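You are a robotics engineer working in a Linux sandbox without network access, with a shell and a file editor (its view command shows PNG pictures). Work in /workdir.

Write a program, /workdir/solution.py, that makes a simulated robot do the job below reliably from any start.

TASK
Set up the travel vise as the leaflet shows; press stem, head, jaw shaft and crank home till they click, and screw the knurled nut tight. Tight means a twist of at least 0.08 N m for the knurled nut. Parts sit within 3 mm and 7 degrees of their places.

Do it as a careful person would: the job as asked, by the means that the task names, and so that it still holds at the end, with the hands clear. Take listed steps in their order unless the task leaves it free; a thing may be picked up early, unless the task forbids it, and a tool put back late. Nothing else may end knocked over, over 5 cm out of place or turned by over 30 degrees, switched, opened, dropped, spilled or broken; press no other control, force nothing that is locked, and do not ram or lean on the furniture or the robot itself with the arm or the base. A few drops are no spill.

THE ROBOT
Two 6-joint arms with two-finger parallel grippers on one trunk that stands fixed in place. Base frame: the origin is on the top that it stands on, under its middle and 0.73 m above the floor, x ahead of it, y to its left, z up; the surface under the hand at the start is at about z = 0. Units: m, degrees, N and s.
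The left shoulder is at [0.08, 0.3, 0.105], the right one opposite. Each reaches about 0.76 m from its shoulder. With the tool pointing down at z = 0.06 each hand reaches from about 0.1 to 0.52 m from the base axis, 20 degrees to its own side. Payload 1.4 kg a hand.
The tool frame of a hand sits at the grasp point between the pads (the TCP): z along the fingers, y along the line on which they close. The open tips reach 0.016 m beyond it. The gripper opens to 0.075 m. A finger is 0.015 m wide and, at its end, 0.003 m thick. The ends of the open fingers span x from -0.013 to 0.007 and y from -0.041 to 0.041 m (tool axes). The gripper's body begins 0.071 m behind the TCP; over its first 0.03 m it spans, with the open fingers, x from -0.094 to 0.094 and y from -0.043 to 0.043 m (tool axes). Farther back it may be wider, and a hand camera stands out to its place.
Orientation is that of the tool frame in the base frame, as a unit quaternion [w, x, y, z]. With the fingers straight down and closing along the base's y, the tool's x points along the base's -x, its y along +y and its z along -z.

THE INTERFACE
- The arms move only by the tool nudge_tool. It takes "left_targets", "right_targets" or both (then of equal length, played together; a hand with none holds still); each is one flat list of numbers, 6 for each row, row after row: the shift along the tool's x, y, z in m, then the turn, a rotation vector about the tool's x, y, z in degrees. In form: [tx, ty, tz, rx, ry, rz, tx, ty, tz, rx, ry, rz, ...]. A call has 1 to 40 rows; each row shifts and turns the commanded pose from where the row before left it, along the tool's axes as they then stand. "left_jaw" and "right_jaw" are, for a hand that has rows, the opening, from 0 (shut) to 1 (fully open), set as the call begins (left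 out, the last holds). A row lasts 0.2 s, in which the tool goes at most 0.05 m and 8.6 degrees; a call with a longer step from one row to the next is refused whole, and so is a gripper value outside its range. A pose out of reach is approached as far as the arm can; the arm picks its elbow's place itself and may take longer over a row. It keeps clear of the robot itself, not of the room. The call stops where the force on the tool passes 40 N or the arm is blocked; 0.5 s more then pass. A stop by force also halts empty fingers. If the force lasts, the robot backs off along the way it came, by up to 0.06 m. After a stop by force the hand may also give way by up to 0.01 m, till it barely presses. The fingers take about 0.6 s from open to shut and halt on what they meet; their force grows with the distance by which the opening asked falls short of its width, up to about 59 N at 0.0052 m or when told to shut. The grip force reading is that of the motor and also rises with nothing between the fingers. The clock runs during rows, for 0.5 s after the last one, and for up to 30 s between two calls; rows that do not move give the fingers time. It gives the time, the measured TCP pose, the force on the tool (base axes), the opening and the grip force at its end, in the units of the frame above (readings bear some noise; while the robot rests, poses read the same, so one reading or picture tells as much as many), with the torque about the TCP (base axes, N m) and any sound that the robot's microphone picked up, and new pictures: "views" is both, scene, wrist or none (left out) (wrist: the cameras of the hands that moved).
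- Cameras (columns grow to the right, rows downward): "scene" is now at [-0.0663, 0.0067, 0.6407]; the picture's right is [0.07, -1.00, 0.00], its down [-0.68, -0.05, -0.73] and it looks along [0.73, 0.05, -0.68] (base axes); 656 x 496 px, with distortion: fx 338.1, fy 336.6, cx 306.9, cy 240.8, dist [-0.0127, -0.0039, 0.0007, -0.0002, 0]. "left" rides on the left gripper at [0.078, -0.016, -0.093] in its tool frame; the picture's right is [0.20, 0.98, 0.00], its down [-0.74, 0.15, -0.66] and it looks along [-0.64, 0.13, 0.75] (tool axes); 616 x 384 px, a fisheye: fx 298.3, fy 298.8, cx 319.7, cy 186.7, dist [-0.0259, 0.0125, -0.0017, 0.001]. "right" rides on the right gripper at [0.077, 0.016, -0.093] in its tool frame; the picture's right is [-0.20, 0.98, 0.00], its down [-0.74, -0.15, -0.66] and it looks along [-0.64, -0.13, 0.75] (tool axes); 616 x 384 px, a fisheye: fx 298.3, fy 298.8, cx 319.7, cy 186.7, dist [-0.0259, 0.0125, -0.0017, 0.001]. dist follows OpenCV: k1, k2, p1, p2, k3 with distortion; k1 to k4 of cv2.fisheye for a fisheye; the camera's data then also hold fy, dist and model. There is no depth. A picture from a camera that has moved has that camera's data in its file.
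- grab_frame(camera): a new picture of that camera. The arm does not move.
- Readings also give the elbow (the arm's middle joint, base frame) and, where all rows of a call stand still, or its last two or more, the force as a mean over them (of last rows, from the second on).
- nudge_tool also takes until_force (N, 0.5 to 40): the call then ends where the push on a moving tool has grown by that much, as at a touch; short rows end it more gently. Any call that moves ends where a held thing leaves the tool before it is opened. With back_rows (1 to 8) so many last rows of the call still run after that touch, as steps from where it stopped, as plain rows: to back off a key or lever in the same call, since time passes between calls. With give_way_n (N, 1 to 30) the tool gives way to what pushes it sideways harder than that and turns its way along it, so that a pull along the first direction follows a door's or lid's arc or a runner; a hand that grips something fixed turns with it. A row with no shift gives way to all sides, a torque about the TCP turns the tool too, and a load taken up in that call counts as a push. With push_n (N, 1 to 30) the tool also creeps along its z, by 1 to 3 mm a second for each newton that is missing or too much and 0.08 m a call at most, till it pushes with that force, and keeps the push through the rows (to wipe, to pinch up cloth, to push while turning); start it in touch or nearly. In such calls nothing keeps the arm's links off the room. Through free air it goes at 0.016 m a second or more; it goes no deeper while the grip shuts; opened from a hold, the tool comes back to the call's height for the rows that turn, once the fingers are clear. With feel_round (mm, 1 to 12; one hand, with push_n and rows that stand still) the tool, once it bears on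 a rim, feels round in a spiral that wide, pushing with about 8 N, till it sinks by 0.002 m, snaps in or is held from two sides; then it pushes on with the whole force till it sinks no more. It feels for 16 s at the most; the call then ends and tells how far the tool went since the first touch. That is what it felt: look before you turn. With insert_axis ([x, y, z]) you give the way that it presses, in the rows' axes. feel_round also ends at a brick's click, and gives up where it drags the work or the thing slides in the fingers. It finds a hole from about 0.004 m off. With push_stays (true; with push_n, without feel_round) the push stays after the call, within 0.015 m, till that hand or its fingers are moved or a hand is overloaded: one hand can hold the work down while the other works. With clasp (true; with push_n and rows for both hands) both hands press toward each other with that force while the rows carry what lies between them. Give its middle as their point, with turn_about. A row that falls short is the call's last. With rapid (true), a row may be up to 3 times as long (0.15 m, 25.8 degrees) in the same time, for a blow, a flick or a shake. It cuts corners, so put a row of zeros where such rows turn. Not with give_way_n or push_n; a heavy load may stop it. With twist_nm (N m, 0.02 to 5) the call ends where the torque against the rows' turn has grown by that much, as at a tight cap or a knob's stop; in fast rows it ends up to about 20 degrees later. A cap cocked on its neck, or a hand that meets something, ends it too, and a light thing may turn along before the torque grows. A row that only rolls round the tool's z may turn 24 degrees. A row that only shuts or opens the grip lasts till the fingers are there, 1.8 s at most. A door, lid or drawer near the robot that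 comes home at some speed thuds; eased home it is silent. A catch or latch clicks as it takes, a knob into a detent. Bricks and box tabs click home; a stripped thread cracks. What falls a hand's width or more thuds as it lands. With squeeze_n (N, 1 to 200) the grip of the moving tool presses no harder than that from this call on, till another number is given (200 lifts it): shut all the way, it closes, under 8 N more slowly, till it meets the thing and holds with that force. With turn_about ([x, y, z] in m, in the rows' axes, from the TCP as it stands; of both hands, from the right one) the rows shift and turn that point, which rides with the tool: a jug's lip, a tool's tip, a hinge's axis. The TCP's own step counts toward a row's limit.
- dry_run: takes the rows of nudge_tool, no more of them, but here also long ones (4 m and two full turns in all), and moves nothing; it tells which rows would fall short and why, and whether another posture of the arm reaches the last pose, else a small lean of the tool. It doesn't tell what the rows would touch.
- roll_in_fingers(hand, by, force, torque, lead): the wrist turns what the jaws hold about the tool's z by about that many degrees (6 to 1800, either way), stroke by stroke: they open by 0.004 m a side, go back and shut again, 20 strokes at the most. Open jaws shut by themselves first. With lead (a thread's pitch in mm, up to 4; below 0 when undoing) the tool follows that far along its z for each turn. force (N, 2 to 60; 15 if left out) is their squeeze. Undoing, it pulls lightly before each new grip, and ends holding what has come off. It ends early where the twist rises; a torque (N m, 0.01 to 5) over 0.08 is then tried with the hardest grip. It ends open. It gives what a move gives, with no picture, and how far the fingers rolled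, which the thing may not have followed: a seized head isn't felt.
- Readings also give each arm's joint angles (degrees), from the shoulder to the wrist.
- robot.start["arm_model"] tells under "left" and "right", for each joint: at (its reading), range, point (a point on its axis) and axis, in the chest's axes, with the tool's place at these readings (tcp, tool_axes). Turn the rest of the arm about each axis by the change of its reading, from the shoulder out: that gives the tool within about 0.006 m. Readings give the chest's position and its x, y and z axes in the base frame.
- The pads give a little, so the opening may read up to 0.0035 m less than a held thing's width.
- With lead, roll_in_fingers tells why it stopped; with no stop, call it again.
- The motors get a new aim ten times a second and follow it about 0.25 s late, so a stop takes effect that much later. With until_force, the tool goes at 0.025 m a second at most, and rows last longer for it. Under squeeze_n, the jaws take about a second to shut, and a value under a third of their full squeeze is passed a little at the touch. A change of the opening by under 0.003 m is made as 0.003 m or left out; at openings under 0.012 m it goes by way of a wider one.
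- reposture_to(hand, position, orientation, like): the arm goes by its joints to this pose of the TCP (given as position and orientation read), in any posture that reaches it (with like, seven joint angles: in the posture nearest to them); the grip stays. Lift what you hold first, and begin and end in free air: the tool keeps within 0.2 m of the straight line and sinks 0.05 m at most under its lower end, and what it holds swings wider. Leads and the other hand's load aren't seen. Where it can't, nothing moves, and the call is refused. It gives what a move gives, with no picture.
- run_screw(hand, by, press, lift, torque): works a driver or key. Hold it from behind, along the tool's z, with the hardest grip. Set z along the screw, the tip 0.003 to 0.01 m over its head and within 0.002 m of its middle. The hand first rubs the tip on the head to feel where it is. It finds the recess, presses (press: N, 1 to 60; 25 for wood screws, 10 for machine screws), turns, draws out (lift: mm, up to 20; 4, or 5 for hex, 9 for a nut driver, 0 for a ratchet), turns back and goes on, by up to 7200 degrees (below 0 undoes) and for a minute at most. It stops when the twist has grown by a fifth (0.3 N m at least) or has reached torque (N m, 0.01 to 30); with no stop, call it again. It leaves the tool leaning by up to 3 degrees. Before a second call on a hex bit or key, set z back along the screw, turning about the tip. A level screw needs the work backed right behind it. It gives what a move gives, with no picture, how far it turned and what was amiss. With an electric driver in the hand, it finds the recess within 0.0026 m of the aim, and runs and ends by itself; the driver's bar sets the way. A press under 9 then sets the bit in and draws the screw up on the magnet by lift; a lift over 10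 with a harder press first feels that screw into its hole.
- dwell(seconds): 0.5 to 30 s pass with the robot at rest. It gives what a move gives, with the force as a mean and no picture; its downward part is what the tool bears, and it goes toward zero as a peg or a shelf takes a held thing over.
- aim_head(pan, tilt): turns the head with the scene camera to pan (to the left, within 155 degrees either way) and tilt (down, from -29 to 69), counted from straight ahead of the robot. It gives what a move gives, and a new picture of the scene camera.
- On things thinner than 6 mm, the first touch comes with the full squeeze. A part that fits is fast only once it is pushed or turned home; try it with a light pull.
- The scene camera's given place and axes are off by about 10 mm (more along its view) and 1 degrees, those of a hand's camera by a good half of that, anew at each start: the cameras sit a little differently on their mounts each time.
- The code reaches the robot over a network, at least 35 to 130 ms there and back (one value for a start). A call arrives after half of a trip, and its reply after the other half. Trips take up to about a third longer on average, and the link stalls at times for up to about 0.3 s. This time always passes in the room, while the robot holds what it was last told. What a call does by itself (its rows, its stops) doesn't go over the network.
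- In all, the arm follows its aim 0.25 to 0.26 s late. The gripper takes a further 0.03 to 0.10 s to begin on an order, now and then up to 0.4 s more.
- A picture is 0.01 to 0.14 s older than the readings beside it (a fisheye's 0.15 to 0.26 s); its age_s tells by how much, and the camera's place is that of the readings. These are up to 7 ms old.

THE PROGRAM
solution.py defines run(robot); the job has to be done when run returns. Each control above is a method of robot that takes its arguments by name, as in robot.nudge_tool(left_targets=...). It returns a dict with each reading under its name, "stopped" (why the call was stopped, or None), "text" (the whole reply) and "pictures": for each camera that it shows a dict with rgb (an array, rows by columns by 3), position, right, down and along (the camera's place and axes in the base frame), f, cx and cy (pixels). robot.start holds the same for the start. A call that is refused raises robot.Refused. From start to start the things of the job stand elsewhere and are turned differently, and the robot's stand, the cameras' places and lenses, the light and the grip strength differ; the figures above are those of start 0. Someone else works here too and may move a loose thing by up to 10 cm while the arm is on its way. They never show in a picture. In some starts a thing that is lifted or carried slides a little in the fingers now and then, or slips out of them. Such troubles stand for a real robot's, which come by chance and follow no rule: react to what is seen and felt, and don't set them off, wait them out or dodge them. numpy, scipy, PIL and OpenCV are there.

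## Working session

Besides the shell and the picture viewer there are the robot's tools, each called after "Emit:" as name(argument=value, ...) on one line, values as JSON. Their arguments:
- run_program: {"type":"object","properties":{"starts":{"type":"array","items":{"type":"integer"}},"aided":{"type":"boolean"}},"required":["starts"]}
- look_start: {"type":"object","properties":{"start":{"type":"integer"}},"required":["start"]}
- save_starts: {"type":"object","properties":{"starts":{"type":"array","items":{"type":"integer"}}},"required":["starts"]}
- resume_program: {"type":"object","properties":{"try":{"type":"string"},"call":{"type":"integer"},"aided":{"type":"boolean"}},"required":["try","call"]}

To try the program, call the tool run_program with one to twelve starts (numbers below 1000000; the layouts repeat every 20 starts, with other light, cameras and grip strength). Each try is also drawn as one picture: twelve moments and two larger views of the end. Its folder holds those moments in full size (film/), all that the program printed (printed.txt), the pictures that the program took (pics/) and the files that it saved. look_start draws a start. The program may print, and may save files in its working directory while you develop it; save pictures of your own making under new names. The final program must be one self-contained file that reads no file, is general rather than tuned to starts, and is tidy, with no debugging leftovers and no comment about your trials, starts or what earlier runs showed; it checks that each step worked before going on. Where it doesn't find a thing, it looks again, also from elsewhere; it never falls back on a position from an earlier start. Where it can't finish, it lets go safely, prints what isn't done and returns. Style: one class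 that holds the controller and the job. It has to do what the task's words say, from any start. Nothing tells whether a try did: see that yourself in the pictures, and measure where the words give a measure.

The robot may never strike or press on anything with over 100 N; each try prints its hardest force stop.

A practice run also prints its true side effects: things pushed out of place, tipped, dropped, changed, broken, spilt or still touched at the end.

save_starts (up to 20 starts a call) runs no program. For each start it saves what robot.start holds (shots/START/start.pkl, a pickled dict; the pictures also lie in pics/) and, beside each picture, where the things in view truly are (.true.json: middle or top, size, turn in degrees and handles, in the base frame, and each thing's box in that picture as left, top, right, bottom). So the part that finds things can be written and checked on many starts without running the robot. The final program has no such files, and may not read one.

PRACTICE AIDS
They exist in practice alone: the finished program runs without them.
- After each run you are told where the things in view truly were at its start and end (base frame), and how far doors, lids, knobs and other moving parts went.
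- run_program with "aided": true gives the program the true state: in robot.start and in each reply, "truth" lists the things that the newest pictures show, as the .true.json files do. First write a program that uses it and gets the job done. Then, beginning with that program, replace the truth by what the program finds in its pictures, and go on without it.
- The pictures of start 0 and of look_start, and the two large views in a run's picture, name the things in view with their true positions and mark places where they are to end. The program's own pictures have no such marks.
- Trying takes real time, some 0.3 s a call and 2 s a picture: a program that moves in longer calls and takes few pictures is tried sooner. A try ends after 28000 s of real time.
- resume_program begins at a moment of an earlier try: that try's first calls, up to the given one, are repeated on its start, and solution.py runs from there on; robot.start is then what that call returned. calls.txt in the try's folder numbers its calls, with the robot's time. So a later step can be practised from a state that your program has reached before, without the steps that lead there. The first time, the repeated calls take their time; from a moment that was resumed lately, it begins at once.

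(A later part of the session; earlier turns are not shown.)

```bash
cd /workdir; cat src/g_class.py
```

```text
# ---------------------------------------------------------------- the robot and the job

EYES = {'left': 'left eye', 'right': 'right eye', 'scene': 'scene eye'}
PLAY = np.radians([0.06, 0.1, 0.1, 0.15, 0.15, 0.15])
PARKED = {'left': np.radians([25, -25, 95, 75, 90, 0]), 'right': np.radians([-25, -25, 95, 75, 90, 0])}
SITE = shift([0.17, -0.06, 0]) @ turn(Z, -90)
WORK_ROOM = [box((-135, 190), (-60, 60), (0, 100), DARK)]
HOVER, LIFT, HOME, REGRIP = 0.04, 0.03, 0.005, 3.0
STANDS = ('holder', 'cradle')
FLEX, SURE = 0.25 * MM, 0.56


class ViseBuilder:
    """Keeps a filtered picture of the arms and the parts, plans and drives the arms, and does the job.
    A step that fails raises RuntimeError."""

    def __init__(self, robot):
        self.robot, self.now = robot, robot.start
        self.things, self.arms, self.slots = {}, {}, {}
        self.covariance = np.zeros((0, 0))
        self.random = np.random.default_rng(0)
        self.clutter, self.misleading, self.done, self.fumbled = [], [], [], set()
        self.site, self.helper, self.steady_aim, self.clicked = SITE, None, None, set()
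        for hand in HANDS:
            data = robot.start['arm_model'][hand]
            base = (np.array(robot.start['chest position']) + data['point'][0]) * [1, 1, 0]
            q = angles_for(base, self.tool_reading(hand))
            lens = view_of(robot.start['pictures'][hand])
            self.arms[hand] = Record(base=base, limits=np.radians(data['range'])[JOINTS].T, q=q, aim=q, trim=np.zeros(6),
                                     offset=np.zeros(6), play=np.zeros(6), opening=WIDEST, burden=0, lens=lens,
                                     trail=[])
            self.reset((hand, 'offset'), np.diag(np.radians([0.5, 0.6, 0.7, 2.2, 2.2, 2.2]) ** 2))
            self.reset((hand, 'play'), np.diag(PLAY ** 2))
            mount = inverse(self.tool_reading(hand)) @ lens.read
            self.attach(EYES[hand], hand, mount, spread(0.35, [3.5, 3.5, 7]))

    # ------------------------------------------------------------ what is known

    def tool_reading(self, hand):
        rotation = Rotation.from_quat(np.roll(self.now[hand + '_orientation'], -1)).as_matrix()
        return pose(rotation, self.now[hand + '_position'])

    def reset(self, key, covariance):
        """Gives six states of the filter a new covariance, tied to no others."""
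        if key not in self.slots:
            self.slots[key] = slice(len(self.covariance), len(self.covariance) + 6)
            self.covariance = np.pad(self.covariance, (0, 6))
        slot = self.slots[key]
        self.covariance[slot], self.covariance[:, slot] = 0, 0
        self.covariance[slot, slot] = covariance

    def attach(self, name, parent, local, covariance):
        self.things[name] = Record(parent=parent, local=local, rough=False)
        self.reset(name, covariance)

    def hand_over(self, name, parent):
        """From now on a thing moves with another parent."""
        mapping, thing = np.eye(len(self.covariance)), self.things[name]
        mapping[self.slots[name]] = self.relative(name, parent)
        self.covariance = mapping @ self.covariance @ mapping.T
        thing.local, thing.parent = inverse(self.world(parent)) @ self.world(name), parent

    def angles(self, hand):
        arm = self.arms[hand]
        return arm.q + arm.offset + arm.play

    def world(self, name):
        if name is None:
            return np.eye(4)
        if name in HANDS:
            return tool_at(self.arms[name].base, self.angles(name))
        return self.world(self.things[name].parent) @ self.things[name].local

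    def sensitivity(self, name):
        """How the filter's states move a thing, as a twist in the base frame."""
        if name in self.things:
            rows = self.sensitivity(self.things[name].parent)
            rows[:, self.slots[name]] = adjoint(self.world(name))
            return rows
        rows = np.zeros((6, len(self.covariance)))
        if name in HANDS:
            for kind in ('offset', 'play'):
                rows[:, self.slots[name, kind]] = jacobian(self.arms[name].base, self.angles(name))
        return rows

    def relative(self, name, frame):
        """How the filter's states move a thing against a frame, as a twist in its own."""
        return adjoint(inverse(self.world(name))) @ (self.sensitivity(name) - self.sensitivity(frame))

    def doubt(self, name, frame):
        rows = self.relative(name, frame)
        return rows @ self.covariance @ rows.T

    def absorb(self, name, eye, fit):
        """Takes a fit into the filter, trusting it no further than the models are exact."""
        rows = self.relative(name, eye)
        twist = to_twist(inverse(self.world(name)) @ self.world(eye) @ fit.place)
        middle = np.average(fit.seen.points, axis=0, weights=fit.seen.weights)
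        toward = inverse(fit.place)[:3, 3] - middle
        distance, size = np.linalg.norm(toward), np.linalg.norm(fit.seen.points - middle, axis=1).mean()
        floor = spread(0.1 + 0.4 * MM * distance / size / DEG / 0.1, 0.8 * distance)
        floor[3:, 3:] += np.outer(toward, toward) * (0.002 + 0.15 * MM / size) ** 2
        floor = adjoint(shift(middle)) @ floor @ adjoint(shift(middle)).T
        soften = np.linalg.inv(np.eye(6) + fit.information @ floor)
        information, pull = soften @ fit.information, soften @ (fit.information @ twist + fit.pull)
        cross = self.covariance @ rows.T
        gain = cross @ np.linalg.inv(np.eye(6) + information @ rows @ cross)
        change = gain @ pull
        self.covariance -= gain @ information @ cross.T
        self.covariance = (self.covariance + self.covariance.T) / 2
        for key, thing in self.things.items():
            thing.local = thing.local @ from_twist(change[self.slots[key]])
        for hand, arm in self.arms.items():
            arm.offset = arm.offset + change[self.slots[hand, 'offset']]
            arm.play = arm.play + change[self.slots[hand, 'play']]

    def lay(self, name, world, degrees, millimetres):
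        """Notes that a part rests on the table, in the stance that is nearest to a pose."""
        look = LOOKS[name]
        stance = max(look.stances + look.knocked, key=lambda stance: stance.pose[2, :3] @ world[2, :3])
        level = turn(Z, heading(world @ inverse(stance.pose))) @ stance.pose
        level[:2, 3] += (carry(world, look.anchor) - carry(level, look.anchor))[:2]
        lean = 0.2 if abs(stance.pose[2, 2]) > 0.99 or name == 'head' else 1.5
        covariance = table_spread(level, look.anchor, degrees, millimetres, lean)
        if stance.stand and stance.stand not in self.things:
            self.attach(stance.stand, None, level, covariance)
            self.attach(name, stance.stand, np.eye(4), spread(0.4, 0.5))
        else:
            self.attach(name, None, level, covariance)

    def forget(self, name):
        """Drops what is known of a part, and of the stand that it is in."""
        parent = self.things.pop(name).parent
        if parent in STANDS:
            del self.things[parent]

    def loosen(self, name, covariance):
        self.covariance[self.slots[name], self.slots[name]] += covariance

    def held(self, hand):
        return next((name for name in LOOKS if name in self.things and self.things[name].parent == hand), None)

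    def rough(self, name):
        """Whether a thing, or what stands in it, has been seen only from afar."""
        return any(thing.rough for key, thing in self.things.items() if name in (key, thing.parent))

    def bodies(self):
        return [name for name in self.things if name not in EYES.values()]

    def shape(self, name):
        return MODELS[name.split()[0]]

    def arm_solids(self, hand):
        frames = chain(self.arms[hand].base, self.angles(hand))
        return [(solids, frames[k]) for k, solids in LINKS[hand].items()] + [
            (FINGERS[side], frames[6] @ shift(side * Y * self.arms[hand].opening / 2)) for side in (1, -1)]

    # ------------------------------------------------------------ seeing

    def picture(self, camera):
        return view_of(self.robot.grab_frame(camera=camera)['pictures'][camera])

    def screens(self, camera, target=None, eye=None):
        """All that may hide a thing from a camera."""
        back = inverse(self.world(EYES[camera]) if eye is None else eye)
        found = [screen_of(MAST, back, 5 * MM)] if camera == 'scene' else []
        for hand in HANDS:
            solids = self.arm_solids(hand)
            if hand == camera:
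                own = inverse(self.things[EYES[hand]].local) @ inverse(self.world(hand))
                found += [screen_of(s[:1] if s is LINKS[hand][6] else s, own @ at, 0.7 * MM) for s, at in solids[-3:]]
            else:
                found += [screen_of(s, back @ at, (6 if camera == 'scene' else 2) * MM) for s, at in solids]
        return found + [screen_of(self.shape(name).solids, back @ self.world(name),
                                  3 * MM if camera == 'scene' and target not in self.things else -0.3 * MM)
                        for name in self.bodies() if name != target
                        and not (name in STANDS and target in self.things and self.things[target].rough)]

    def track(self, view, camera, name):
        """Fits a known thing. True if it is there, False if it should show and doesn't, None if it is out of sight."""
        eye, shape, others = EYES[camera], self.shape(name), self.screens(camera, name)
        prior = inverse(self.world(eye)) @ self.world(name)
        seen = outline(view, shape, prior, others)
        if seen.weights.sum() < 50 or seen.share < 0.2:
            return None
        parent, extra = self.things[name].parent, np.zeros((6, 6))
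        covariance = self.doubt(name, eye) + spread(0.3, 0.4)
        fit = match(view, shape, prior, covariance, others)
        if quality(fit) < 0.78 and name in LOOKS and parent in (None, *HANDS):
            pads = adjoint(inverse(self.things[name].local) @ shift(PAD))
            loose = (pads @ spread([6, 8, 4], [4, 1, 4]) @ pads.T if parent else
                     table_spread(self.world(name), LOOKS[name].anchor, 8, 6, 0.2))
            moved = match(view, shape, prior, covariance + loose, others)
            if quality(moved) > max(quality(fit) + 0.06, SURE + 0.04):
                fit, extra = moved, loose
        if quality(fit) < SURE:
            return False if seen.share > 0.5 else None
        self.loosen(name, extra)
        self.absorb(name, eye, fit)
        return True

    def look(self, camera, *first, view=None):
        """Takes a picture and fits all that is known and near. Gives the picture, with what was seen in it."""
        view = view or self.picture(camera)
        eye = self.world(EYES[camera])[:3, 3]
        near = [name for name in self.bodies() if name in LOOKS and not self.rough(name)
                and (camera == 'scene' or np.linalg.norm(self.world(name)[:3, 3] - eye) < 0.3)]
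        near.sort(key=lambda name: -self.shape(name).radius)
        view.seen = {name: self.track(view, camera, name) for name in dict.fromkeys([*first, *near])}
        return view

    def calibrate(self, hand):
        """Finds how the hand's camera sits from how it sees the open fingers."""
        view, eye = self.arms[hand].lens, EYES[hand]
        shape, prior = open_fingers(self.now[hand + '_gripper_width']), inverse(self.things[eye].local)
        fit = match(view, shape, prior, self.doubt(hand, eye), particles=2500)
        if quality(fit) > SURE:
            self.absorb(hand, eye, fit)

    def spot(self, view, camera, name, around=None, reach=1.0, knocked=False):
        """Looks for a part all over a picture, or around a place, and notes where it is."""
        def wanted(points):
            chosen = in_region(points) if around is None else np.linalg.norm(points - around[:2], axis=1) < reach
            for place in [place for wrong, place in self.misleading if wrong == name]:
                chosen &= np.linalg.norm(points - place[:2], axis=1) > 0.025
            return chosen
        look, eye, known = LOOKS[name], EYES[camera], self.things.get(name)
        stances = [stance for stance in look.stances if stance.stand not in self.things or known and known.parent]
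        fits = detect(view, self.world(eye), look, stances + knocked * look.knocked, self.screens(camera, name), wanted,
                      12 if knocked else 8)
        if not fits or fits[0].worth < (0.5 if camera == 'scene' else SURE):
            return False
        fit = fits[0]
        if not known or np.greater(gap(self.world(name), fit.world), (0.03, 12)).any():
            if known:
                self.forget(name)
            self.lay(name, fit.world, 20, 30)
        self.absorb(name, eye, fit)
        self.things[name].rough = np.linalg.norm(fit.place[:3, 3]) > 0.27
        if self.things[name].rough:
            self.loosen(self.things[name].parent or name, table_spread(fit.world, look.anchor, 3, 2, 0.1))
        return True

    def overview(self):
        """Parks the arms and finds the leaflets and the parts from above."""
        for hand in HANDS:
            self.calibrate(hand)
        rise = {hand: [arm.q, arm.q + np.radians([0, -15, 0, 0, 0, 0]), PARKED[hand]] for hand, arm in self.arms.items()}
        self.drive({hand: self.rows_along(hand, path) for hand, path in rise.items()})
        view = view_of(self.robot.aim_head(pan=0, tilt=52)['pictures']['scene'])
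        self.attach(EYES['scene'], None, view.read, spread(0.5, [5, 5, 10]))
        for k, fit in enumerate(find_leaflets(view, view.read, self.screens('scene'))):
            world = view.read @ fit.place
            level = shift(world[:3, 3] * [1, 1, 0]) @ turn(Z, heading(world))
            self.attach(f'leaflet {k}', None, level, spread([0.2, 0.5, 3], [30, 30, 1]))
            self.absorb(f'leaflet {k}', EYES['scene'], fit)
        for name in LOOKS:
            self.spot(view, 'scene', name)

    # ------------------------------------------------------------ driving

    def drive(self, paths, **options):
        """Sends the arms through commanded joint angles, one row for each."""
        count = max(map(len, paths.values()))
        for first in range(0, count, 40):
            rows = {}
            for hand, path in paths.items():
                arm = self.arms[hand]
                part = np.array([arm.aim] + [path[min(k, len(path) - 1)] for k in range(first, min(first + 40, count))])
                tools = tool_at(arm.base, part)
                twists = np.array([to_twist(inverse(a) @ b) for a, b in zip(tools, tools[1:])])
                rows[hand + '_targets'] = np.c_[twists[:, 3:], twists[:, :3] / DEG].ravel().tolist()
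                arm.aim = part[-1]
            self.note(self.robot.nudge_tool(**rows, **options))
            if self.now['stopped'] or 'out of reach' in self.now['text']:
                for hand in paths:
                    self.arms[hand].aim, self.arms[hand].trim = self.arms[hand].q, np.zeros(6)
                raise RuntimeError(self.now['stopped'] or 'a pose was out of reach')

    def note(self, reply):
        """Takes in the readings. The joints' play is drawn anew as far as they have moved."""
        self.now = reply
        if re.search('heard:.*(snap|click)', reply['text']):
            self.clicked.update(filter(None, map(self.held, HANDS)))
        for hand, arm in self.arms.items():
            q, slot = angles_for(arm.base, self.tool_reading(hand)), self.slots[hand, 'play']
            kept = np.exp(-np.abs(q - arm.q).max() / (12 * DEG))
            self.covariance[slot] *= kept
            self.covariance[:, slot] *= kept
            self.covariance[slot, slot] += (1 - kept ** 2) * np.diag(PLAY ** 2)
            arm.q, arm.play, arm.opening = q, arm.play * kept, reply[hand + '_gripper_width']
        for name in self.bodies():
            self.loosen(name, spread(0.02, 0.02))

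    def rows_along(self, hand, corners, pace=1.0):
        """Rows through corners in joint space, slow at the ends of each stretch."""
        rows = []
        for a, b in zip(corners, corners[1:]):
            tools = tool_at(self.arms[hand].base, np.linspace(a, b, 21))
            steps = np.array([gap(s, t) for s, t in zip(tools, tools[1:])]).max(0) * 20
            count = int(max(steps[0] / 0.045, steps[1] / 8, np.abs(b - a).max() / (10 * DEG)) / pace * 1.3) + 2
            t = np.arange(1, count + 1) / count
            rows += list(a + np.outer(t - 0.28 * np.sin(2 * np.pi * t) / (2 * np.pi), b - a)) + [b]
        return rows

    def give(self, hand, q, force, point):
        """The angles by which the soft joints give under a force at a point of the tool."""
        base = self.arms[hand].base
        return jacobian(base, q).T @ np.r_[np.cross(carry(tool_at(base, q), point), force), force] / STIFFNESS

    def command(self, hand, q):
        """The command that brings the joints to these angles with the load that the hand bears."""
        arm, name = self.arms[hand], self.held(hand)
        sag = self.give(hand, q, -arm.burden * Z, carry(self.things[name].local, MODELS[name].middle)) if name else 0
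        return q - arm.offset - arm.play + arm.trim - sag

    def command_for(self, hand, tool):
        return self.command(hand, angles_for(self.arms[hand].base, tool))

    def line(self, hand, tool, step=0.012):
        """Rows that take the tool straight to a pose."""
        arm = self.arms[hand]
        start, end = tool_at(arm.base, np.array([arm.aim, self.command_for(hand, tool)]))
        twist = to_twist(inverse(start) @ end)
        count = int(max(np.linalg.norm(twist[3:]) / step, np.linalg.norm(twist[:3]) / (5 * DEG))) + 1
        return angles_for(arm.base, np.array([start @ from_twist(twist * (k + 1) / count) for k in range(count)]))

    def glide(self, hand, tool, step=0.012, gain=0.5):
        """Goes straight to a pose, and trims the next command by a share of the miss. Gives the miss, as a twist."""
        arm = self.arms[hand]
        self.drive({hand: self.line(hand, tool, step)})
        arm.trim = arm.trim + gain * (angles_for(arm.base, tool) - self.angles(hand))
        return to_twist(inverse(tool) @ self.world(hand))

    def settle(self, hand, tool, within=0.8 * MM, tries=6):
        for k in range(tries):
            miss = self.glide(hand, tool, gain=0.7 if k < 2 else 0.5)
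            if np.linalg.norm(miss[3:]) < within and np.linalg.norm(miss[:3]) < 700 * within * DEG:
                return

    def set_jaw(self, hand, opening, **options):
        self.drive({hand: [self.arms[hand].aim]}, **{hand + '_jaw': min(opening / WIDEST, 1.0)}, **options)

    # ------------------------------------------------------------ planning

    def obstacles(self, hand, skip=()):
        """Solids that an arm has to keep clear of, each with its pose and an extra margin."""
        found = [(self.shape(name).solids, self.world(name), 6 * MM if self.rough(name) or ' ' in name else 0)
                 for name in self.bodies() if name not in skip and self.things[name].parent != hand]
        other = other_hand(hand)
        if other not in skip:
            found += [(solids, place, 15 * MM if self.steady_aim is None else 4 * MM) for solids, place in self.arm_solids(other)]
        return found + [(MAST, np.eye(4), 10 * MM)]

    def clearance(self, hand, q, opening, obstacles, load=None, floor=0):
        """How far an arm stays from the table, the obstacles and itself, for each of a stack of joint angles.
        A load is a part's name and its pose in the hand; the table counts as lower by the floor."""
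        frames = chain(self.arms[hand].base, q)
        sets = {**LINK_BALLS[hand], 6: hand_balls(hand, opening)}
        if load:
            sets[6] = np.vstack([sets[6], np.c_[carry(load[1], LOAD_BALLS[load[0]][:, :3]), LOAD_BALLS[load[0]][:, 3]]])
        spheres = {k: np.concatenate([b[:, :3] @ frames[:, k, :3, :3].transpose(0, 2, 1) + frames[:, k, None, :3, 3],
                                      np.broadcast_to(b[:, 3:], (len(q), len(b), 1))], -1) for k, b in sets.items()}
        moving = np.concatenate([spheres[k] for k in (1, 2, 3, 6)], 1)
        least = (moving[..., 2] - moving[..., 3]).min(1) + floor
        for solids, place, margin in obstacles:
            corners = carry(place, np.vstack([s.corners for s in solids]))
            reach = moving[..., 3:] + margin + 0.03
            near = ((moving[..., :3] > corners.min(0) - reach) & (moving[..., :3] < corners.max(0) + reach)).all(-1)
            if near.any():
                apart = distance_to(solids, place, moving[near][:, None], margin + 0.03) - margin
                np.minimum.at(least, np.nonzero(near)[0], apart)
        for k in (0, 1):
            own = (spheres[6][..., :3] - frames[:, k, None, :3, 3]) @ frames[:, k, :3, :3]
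            apart = distance_to(LINKS[hand][k], np.eye(4), np.concatenate([own, spheres[6][..., 3:]], -1), 0.05)
            least = np.minimum(least, apart - 10 * MM)
        wrist = np.linalg.norm(frames[:, 5, :2, 3] - self.arms[hand].base[:2], axis=1)
        return np.minimum(np.minimum(least, wrist - 0.04), 0.03)

    def strain(self, hand, tools):
        """A cost for each of a stack of tool poses: it grows near the joints' ends and where the hand's body is low."""
        arm = self.arms[hand]
        q = angles_for(arm.base, tools) - arm.offset
        room = np.minimum(q - arm.limits[0], arm.limits[1] - q) / DEG
        room[..., 2] = np.minimum(room[..., 2], q[..., 2] / DEG - 22)
        corners = np.vstack([s.corners for s in LINKS[hand][6]])
        lowest = (tools[..., 2, :3] @ corners.T).min(-1) + tools[..., 2, 3]
        wrist = np.linalg.norm(tools[..., :2, 3] - tools[..., :2, :3] @ TIP - arm.base[:2], axis=-1)
        cost = (ramp(room, 22, 0) ** 2).sum(-1) + 1.5 * ramp(lowest, 0.055, 0.01) + 2 * ramp(wrist, 0.14, 0.07)
        return np.where((room.min(-1) > 2.5) & (lowest > 0.012) & (wrist > 0.07), cost, np.inf)

    def load(self, hand):
        name = self.held(hand)
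        return name and (name, self.things[name].local)

    def route(self, hand, goal, opening, margin=0.016):
        """Corners in joint space of a clear way to the goal: straight, by raised places, or found by random trees."""
        arm, obstacles, load = self.arms[hand], self.obstacles(hand) + self.clutter, self.load(hand)
        ends = np.array([self.angles(hand), goal])
        places, rooms = tool_at(arm.base, ends)[:, :3, 3], self.clearance(hand, ends, opening, obstacles, load)
        known, bounds = {}, arm.limits + np.radians([[4, 4, 25, 4, 12, 4], [-4, -4, -4, -4, -12, -4]])
        if rooms[1] < -3 * MM:
            return None

        def clear(a, b):
            key = a.tobytes(), b.tobytes()
            if key not in known:
                q = np.linspace(a, b, int(np.abs(b - a).max() / (3 * DEG)) + 4)
                away = np.linalg.norm(tool_at(arm.base, q)[:, None, :3, 3] - places, axis=2)
                needed = np.minimum((rooms - 2 * MM + 0.15 * away).min(1), margin)
                known[key] = all((self.clearance(hand, q[k::3], opening, obstacles, load) >= needed[k::3]).all()
                                 for k in range(3))
            return known[key]

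        def raised(q):
            tool = tool_at(arm.base, q)
            tools = np.array([shift(up * Z) @ tool @ shift(-back * Z)
                              for up, back in ((0.04, 0), (0, 0.05), (0.09, 0), (0, 0.11), (0.07, 0.06), (0.16, 0))])
            options = [*angles_for(arm.base, tools), *(q - np.radians([0, k, 0, 0, 0, 0]) for k in (15, 30))]
            return [[q]] + [[q, option] for option in np.clip(options, *bounds)]

        def length(path):
            return sum(np.abs((b - a) * [1, 1, 1, 0.6, 0.6, 0.4]).max() + 0.15 for a, b in zip(path, path[1:]))

        def passes(path):
            legs = list(zip(path, path[1:]))
            return all(clear(a, b) for a, b in legs[:1] + legs[::-1])

        trees = [raised(q) for q in ends]
        trees[0] += [[ends[0], *arm.trail[:k + 1]] for k in range(len(arm.trail))]
        path = next(filter(passes, sorted((a + b[::-1] for a, b in itertools.product(*trees)), key=length)), None)
        trees = path or [list(filter(passes, tree)) for tree in trees]
        for k in range(0 if path else 600):
            middle = (ends[k % 2], ends.mean(0), PARKED[hand])[k % 3]
            target = np.clip(middle + self.random.normal(size=6) * 30 * DEG, *bounds)
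            branch = min(trees[k % 2], key=lambda branch: np.linalg.norm(branch[-1] - target))
            q = branch[-1] + (target - branch[-1]) * min(self.random.uniform(0.1, 0.9) / np.linalg.norm(target - branch[-1]), 1)
            if clear(branch[-1], q):
                trees[k % 2].append(branch + [q])
                facing = min(trees[1 - k % 2], key=lambda branch: np.linalg.norm(branch[-1] - q))
                if clear(q, facing[-1]):
                    path = (branch + [q] + facing[::-1])[::1 - 2 * (k % 2)]
                    break
        corners = path and path[:1]
        while path and len(path) > 1:
            path = path[next((k for k in range(len(path) - 1, 1, -1) if clear(path[0], path[k])), 1):]
            corners.append(path[0])
        return corners

    def way_to(self, hand, goal, opening):
        """A route, or None; the other arm is parked first if it is idle and in the way."""
        other, widest = other_hand(hand), max(self.arms[hand].opening, opening or 0)
        idle = goal is not PARKED[hand] and not self.held(other) and other != self.helper
        crowd = [(solids, place, 0.04) for solids, place in self.arm_solids(other)]
        path = None
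        if not idle or self.clearance(hand, goal[None], widest, crowd, self.load(hand), floor=1) > 0.02:
            path = self.route(hand, goal, widest)
        if path is None and idle:
            self.park(other)
            path = self.route(hand, goal, widest)
        return path or self.route(hand, goal, widest, 0.005)

    def follow(self, hand, path, opening):
        arm = self.arms[hand]
        corners = [arm.aim] + [np.clip(self.command(hand, q), *(arm.limits + [[DEG], [-DEG]])) for q in path[1:]]
        arm.trail = path[-2::-1]
        jaw = {} if opening is None else {hand + '_jaw': min(opening / WIDEST, 1.0)}
        self.drive({hand: self.rows_along(hand, corners, 0.6 if self.held(hand) else 0.9)}, **jaw)

    def travel(self, hand, goal, opening=None):
        """Takes an arm to joint angles, or its tool to a pose."""
        path = self.way_to(hand, angles_for(self.arms[hand].base, goal) if goal.ndim == 2 else goal, opening)
        if path is None:
            raise RuntimeError(f'the {hand} arm found no clear way')
        self.follow(hand, path, opening)

    def park(self, hand):
        if np.abs(self.angles(hand) - PARKED[hand]).max() > 8 * DEG:
            self.travel(hand, PARKED[hand])
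```

```bash
cd /workdir; cat src/h_plan.py
```

```text
    def upright(self, hand, tool):
        """A pose, leaned outward about the TCP as far as the wrist needs it to be."""
        arm = self.arms[hand]
        normal = unit(np.cross(Z, tool[:3, 3] - arm.base))
        for degrees in range(0, 60, 2):
            leaned = pose(turn(normal, -degrees)[:3, :3] @ tool[:3, :3], tool[:3, 3])
            if (angles_for(arm.base, leaned) - arm.offset)[3] < arm.limits[1][3] - 3 * DEG:
                return leaned
        return tool

    def aim_camera(self, hand, points, name=None, distance=0.18, across=None):
        """Brings a hand's camera to where it sees points: from above, or from the side and across a direction.
        False if there is no such place."""
        arm, mount, middle = self.arms[hand], self.things[EYES[hand]].local, points.mean(0)
        swing = np.arctan2(*(middle - arm.base)[1::-1])
        angles = np.radians(list(itertools.product(range(80, 200, 10), range(-60, 61, 15), range(-90, 91, 30))))
        tools = np.tile(np.eye(4), (len(angles), 1, 1))
        tools[:, :3, :3] = (rotations(Z, swing) @ rotations(Y, angles[:, 0]) @ rotations(X, angles[:, 1])
                            @ rotations(Z, angles[:, 2]))
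        sight = unit(np.array([-0.38, -0.09 * np.sign(mount[1, 3]), 0.92]))
        tools[:, :3, 3] = middle - tools[:, :3, :3] @ (mount[:3, 3] + distance * sight)
        q, sights = angles_for(arm.base, tools), tools[:, :3, :3] @ sight
        costs = self.strain(hand, tools) + 0.2 * np.abs(q - arm.q).sum(1) + 3 * ramp(np.abs(q[:, 0]), 1.4, 2.2)
        if across is None:
            costs += 4 * np.abs(sights[:, 2] + 0.8)
        else:
            costs += 4 * np.abs(sights[:, 2] + 0.45) + 3 * (unit(sights[:, :2]) @ unit(across[:2])) ** 4
        obstacles, options = self.obstacles(hand) + self.clutter, [(np.inf, None)] * 3
        for k in np.argsort(costs)[:200]:
            if costs[k] < options[2][0] and self.clearance(hand, q[k:k + 1], WIDEST, obstacles) > 0.02:
                eye = tools[k] @ mount
                seen = carry(inverse(eye), points)
                lost = hidden(seen, self.screens(hand, name, eye)) | ~in_picture(arm.lens, seen)
                options = sorted(options + [(costs[k] + 6 * lost.mean(), k)], key=lambda option: option[0])
        for cost, k in options[:3]:
            path = cost < np.inf and self.way_to(hand, q[k], WIDEST)
            if path:
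                self.follow(hand, path, WIDEST)
                return True
        return False

    def seats(self, name):
        """The poses in which a part may sit in the vise."""
        if name == 'pedestal':
            return [self.site]
        fit = FITS[name]
        parent = self.world(fit.parent) if fit.parent in self.done else self.seats(fit.parent)[0]
        return [parent @ seat for seat in fit.seats]

    def room_on_table(self, name, places, keep_site_free=True):
        """How far a part at each of these poses is from all else on the table."""
        shape = LOAD_BALLS[name]
        spheres = np.concatenate([shape[:, :3] @ places[:, :3, :3].transpose(0, 2, 1) + places[:, None, :3, 3],
                                  np.broadcast_to(shape[:, 3:], (len(places), len(shape), 1))], -1)
        solids = [(self.shape(other).solids, self.world(other)) for other in self.bodies()
                  if other != name and self.things[other].parent not in HANDS]
        solids += [item[:2] for item in self.clutter] + [(MAST, np.eye(4))] + keep_site_free * [(WORK_ROOM, self.site)]
        solids += [(LINKS[hand][0], shift(arm.base)) for hand, arm in self.arms.items()]
        return np.min([distance_to(*item, spheres, 0.04) for item in solids], axis=0)

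    def stages(self, name):
        """Free poses on the table at which a part can be set down, with a cost for being near other things."""
        look, middle = LOOKS[name], MODELS[name].middle
        stances = look.stances if look.stances[0].stand is None else look.knocked
        places = np.array([shift([x, y, 0]) @ turn(Z, yaw) @ shift(-carry(stance.pose, middle) * [1, 1, 0]) @ stance.pose
                           for x in np.arange(0.17, 0.43, 0.05) for y in np.arange(-0.25, 0.21, 0.05)
                           for stance in stances for yaw in range(0, look.period if stance.pose[2, 2] > 0.9 else 360, 30)])
        room = self.room_on_table(name, places)
        chosen = np.argsort(self.random.uniform(0, 0.004, len(room)) - room)[:300]
        chosen = chosen[room[chosen] > 0.012]
        return places[chosen], ramp(room[chosen], 0.04, 0.01)

    def passable(self, name, hand, k, tool, back, more=()):
        """The opening with which the hand can take or leave a part at a tool pose, or None. It carries it as far as
        back, and keeps clear of some more obstacles."""
        grips, base = GRIPS[name], self.arms[hand].base
        obstacles = self.obstacles(hand, (name, other_hand(hand))) + self.clutter + list(more)
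        q = angles_for(base, np.array([shift(t * back) @ tool for t in (0, 0.3, 0.6, 1)]))
        if self.clearance(hand, q, grips.widths[k], obstacles).min() < -1 * MM:
            return None
        q = angles_for(base, np.array([self.upright(hand, tool @ shift(-t * HOVER * Z)) for t in (0, 0.3, 0.6, 1)]))
        obstacles.append((MODELS[name].solids, tool @ inverse(grips.poses[k]), 0))
        for extra, needed in ((0.024, 3 * MM), (0.016, 1 * MM), (0.012, -1 * MM)):
            rooms = self.clearance(hand, q, min(grips.widths[k] + extra, WIDEST), obstacles, floor=needed + 1 * MM)
            if rooms.min() > needed and rooms[-1] > 4 * MM:
                return min(grips.widths[k] + extra, WIDEST)
        return None

    def grip_costs(self, name, tools, back):
        """The cost of each hand for tool poses (by place and grip) from which it moves back by a vector."""
        tips = tools[..., 2, 3] + 0.016 * tools[..., 2, 2] - np.abs(tools[..., 2, 1]) * (GRIPS[name].widths / 2 + 0.008)
        low = np.where(tips - 5 * MM * np.abs(tools[..., 2, 0]) + 2 * MM * tools[..., 2, 0] < 1.5 * MM, np.inf, 0)
        return np.stack([low + self.strain(hand, tools) + 0.5 * self.strain(hand, shift(back) @ tools)
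                         for hand in HANDS], -2)

    def handling(self, name, places, back=LIFT * Z, lean=None):
        """The tool poses and costs of all grips on a part at these places. With a lean, the part is turned by that
        about the line of the pads and stands on an edge."""
        poses = GRIPS[name].poses
        tools = places[:, None] @ (poses @ shift(PAD) @ turn(Y, lean or 0) @ shift(-PAD))
        if lean:
            heights = np.einsum('pki,kij->pkj', tools[..., 2, :], np.linalg.inv(poses))
            tools[..., 2, 3] -= (heights[..., :3] @ HULLS[name].T).min(-1) + heights[..., 3]
        return Record(tools=tools, back=back, costs=self.grip_costs(name, tools, back), openings={})

    def plan(self, name, aside=False):
        """The first of the cheapest moves that bring a part to its seat: the hand, the grip, the opening, and either
        the seat's number or the place on the table where it is to be gripped anew."""
        grips, fit, seats = GRIPS[name], FITS.get(name), np.array(self.seats(name))
        first = self.handling(name, self.world(name)[None])
        last = self.handling(name, seats, seats[0, :3, :3] @ -fit.way * (fit.travel + 0.012) if fit else LIFT * Z)
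        first.costs += grips.costs
        last.costs += self.fitting_costs(name, seats)
        takes, leaves = None, []

        def least(costs):
            return tuple(np.unravel_index(np.argmin(costs), costs.shape))

        def holds(step, index):
            place, hand, k = index
            if index not in step.openings:
                step.openings[index] = self.passable(name, HANDS[hand], k, step.tools[place, k], step.back)
            if step.openings[index] is None:
                step.costs[index] = np.inf
            return step.openings[index]

        for _ in range(1200):
            held, lying = [np.minimum(last.costs.min(0), 20 if aside else np.inf)], [None]
            if takes is None and (aside or (first.costs + held[0]).min() > REGRIP + 1.5):
                stages, crowding = self.stages(name)
                takes = self.handling(name, stages)
                takes.costs += grips.costs
                for lean in range(-LEANS.get(name, 0), LEANS.get(name, 0) + 1, 10):
                    leaves.append(self.handling(name, stages, lean=lean))
                    leaves[-1].costs += crowding[:, None, None] + REGRIP + abs(lean) / 8
            if takes:
                leaving = np.minimum.reduce([leave.costs for leave in leaves])
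                for _ in range(3):
                    lying.append((takes.costs + held[-1]).min((1, 2)))
                    held.append((leaving + lying[-1][:, None, None]).min(0))
            totals = first.costs + held
            totals[0] += np.inf if aside else 0
            regrips, hand, k = least(totals)
            if totals.min() == np.inf:
                break
            steps = [(first, (0, hand, k))]
            for left in range(regrips, 0, -1):
                index = (np.argmin(leaving[:, hand, k] + lying[left]), hand, k)
                hand, k = least(takes.costs[index[0]] + held[left - 1])
                steps += [(min(leaves, key=lambda leave: leave.costs[index]), index), (takes, (index[0], hand, k))]
            steps.append((last, (np.argmin(last.costs[:, hand, k]), hand, k)))
            if all([holds(*step) for step in steps[:2 if aside else None]]):
                step, (place, hand, k) = steps[1]
                return Record(hand=HANDS[hand], grip=k, opening=holds(*steps[0]), seat=place if step is last else None,
                              place=step.tools[place, k] @ inverse(grips.poses[k]), cost=totals.min())
        raise RuntimeError(f'no grip on the {name} was found')

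    def fitting_costs(self, name, seats):
        """What speaks against each grip for putting a part in its seat: a finger that is in the way, a hand that leaves
        no room for the bracing one, or a wrist that can't turn the nut to and fro."""
        poses = GRIPS[name].poses
        costs = np.zeros((len(seats), 2, len(poses)))
        if name in FITS:
            costs[..., np.abs(poses[:, :3, 1] @ FITS[name].way) > 0.9] = np.inf
        if name in BRACING:
            lean, least = np.arcsin(np.clip(poses[:, :3, 2] @ FITS[name].way, -1, 1)) / DEG, BRACING[name].lean
            costs += np.where(lean < least, np.inf, ramp(lean, least + 15, least))
            costs += 3 * np.abs((seats[:, None] @ poses)[:, None, :, 2, 1])
            costs[:, HANDS.index(BRACING[name].hand)] = np.inf
        if name == 'nut':
            costs += np.where(poses[:, 2, 2] > -0.92, np.inf, 0)
            for angle in (-STROKE / 2, STROKE / 2):
                costs += self.handling(name, seats @ turn(Z, angle), FITS[name].travel * Z).costs
        return costs
```

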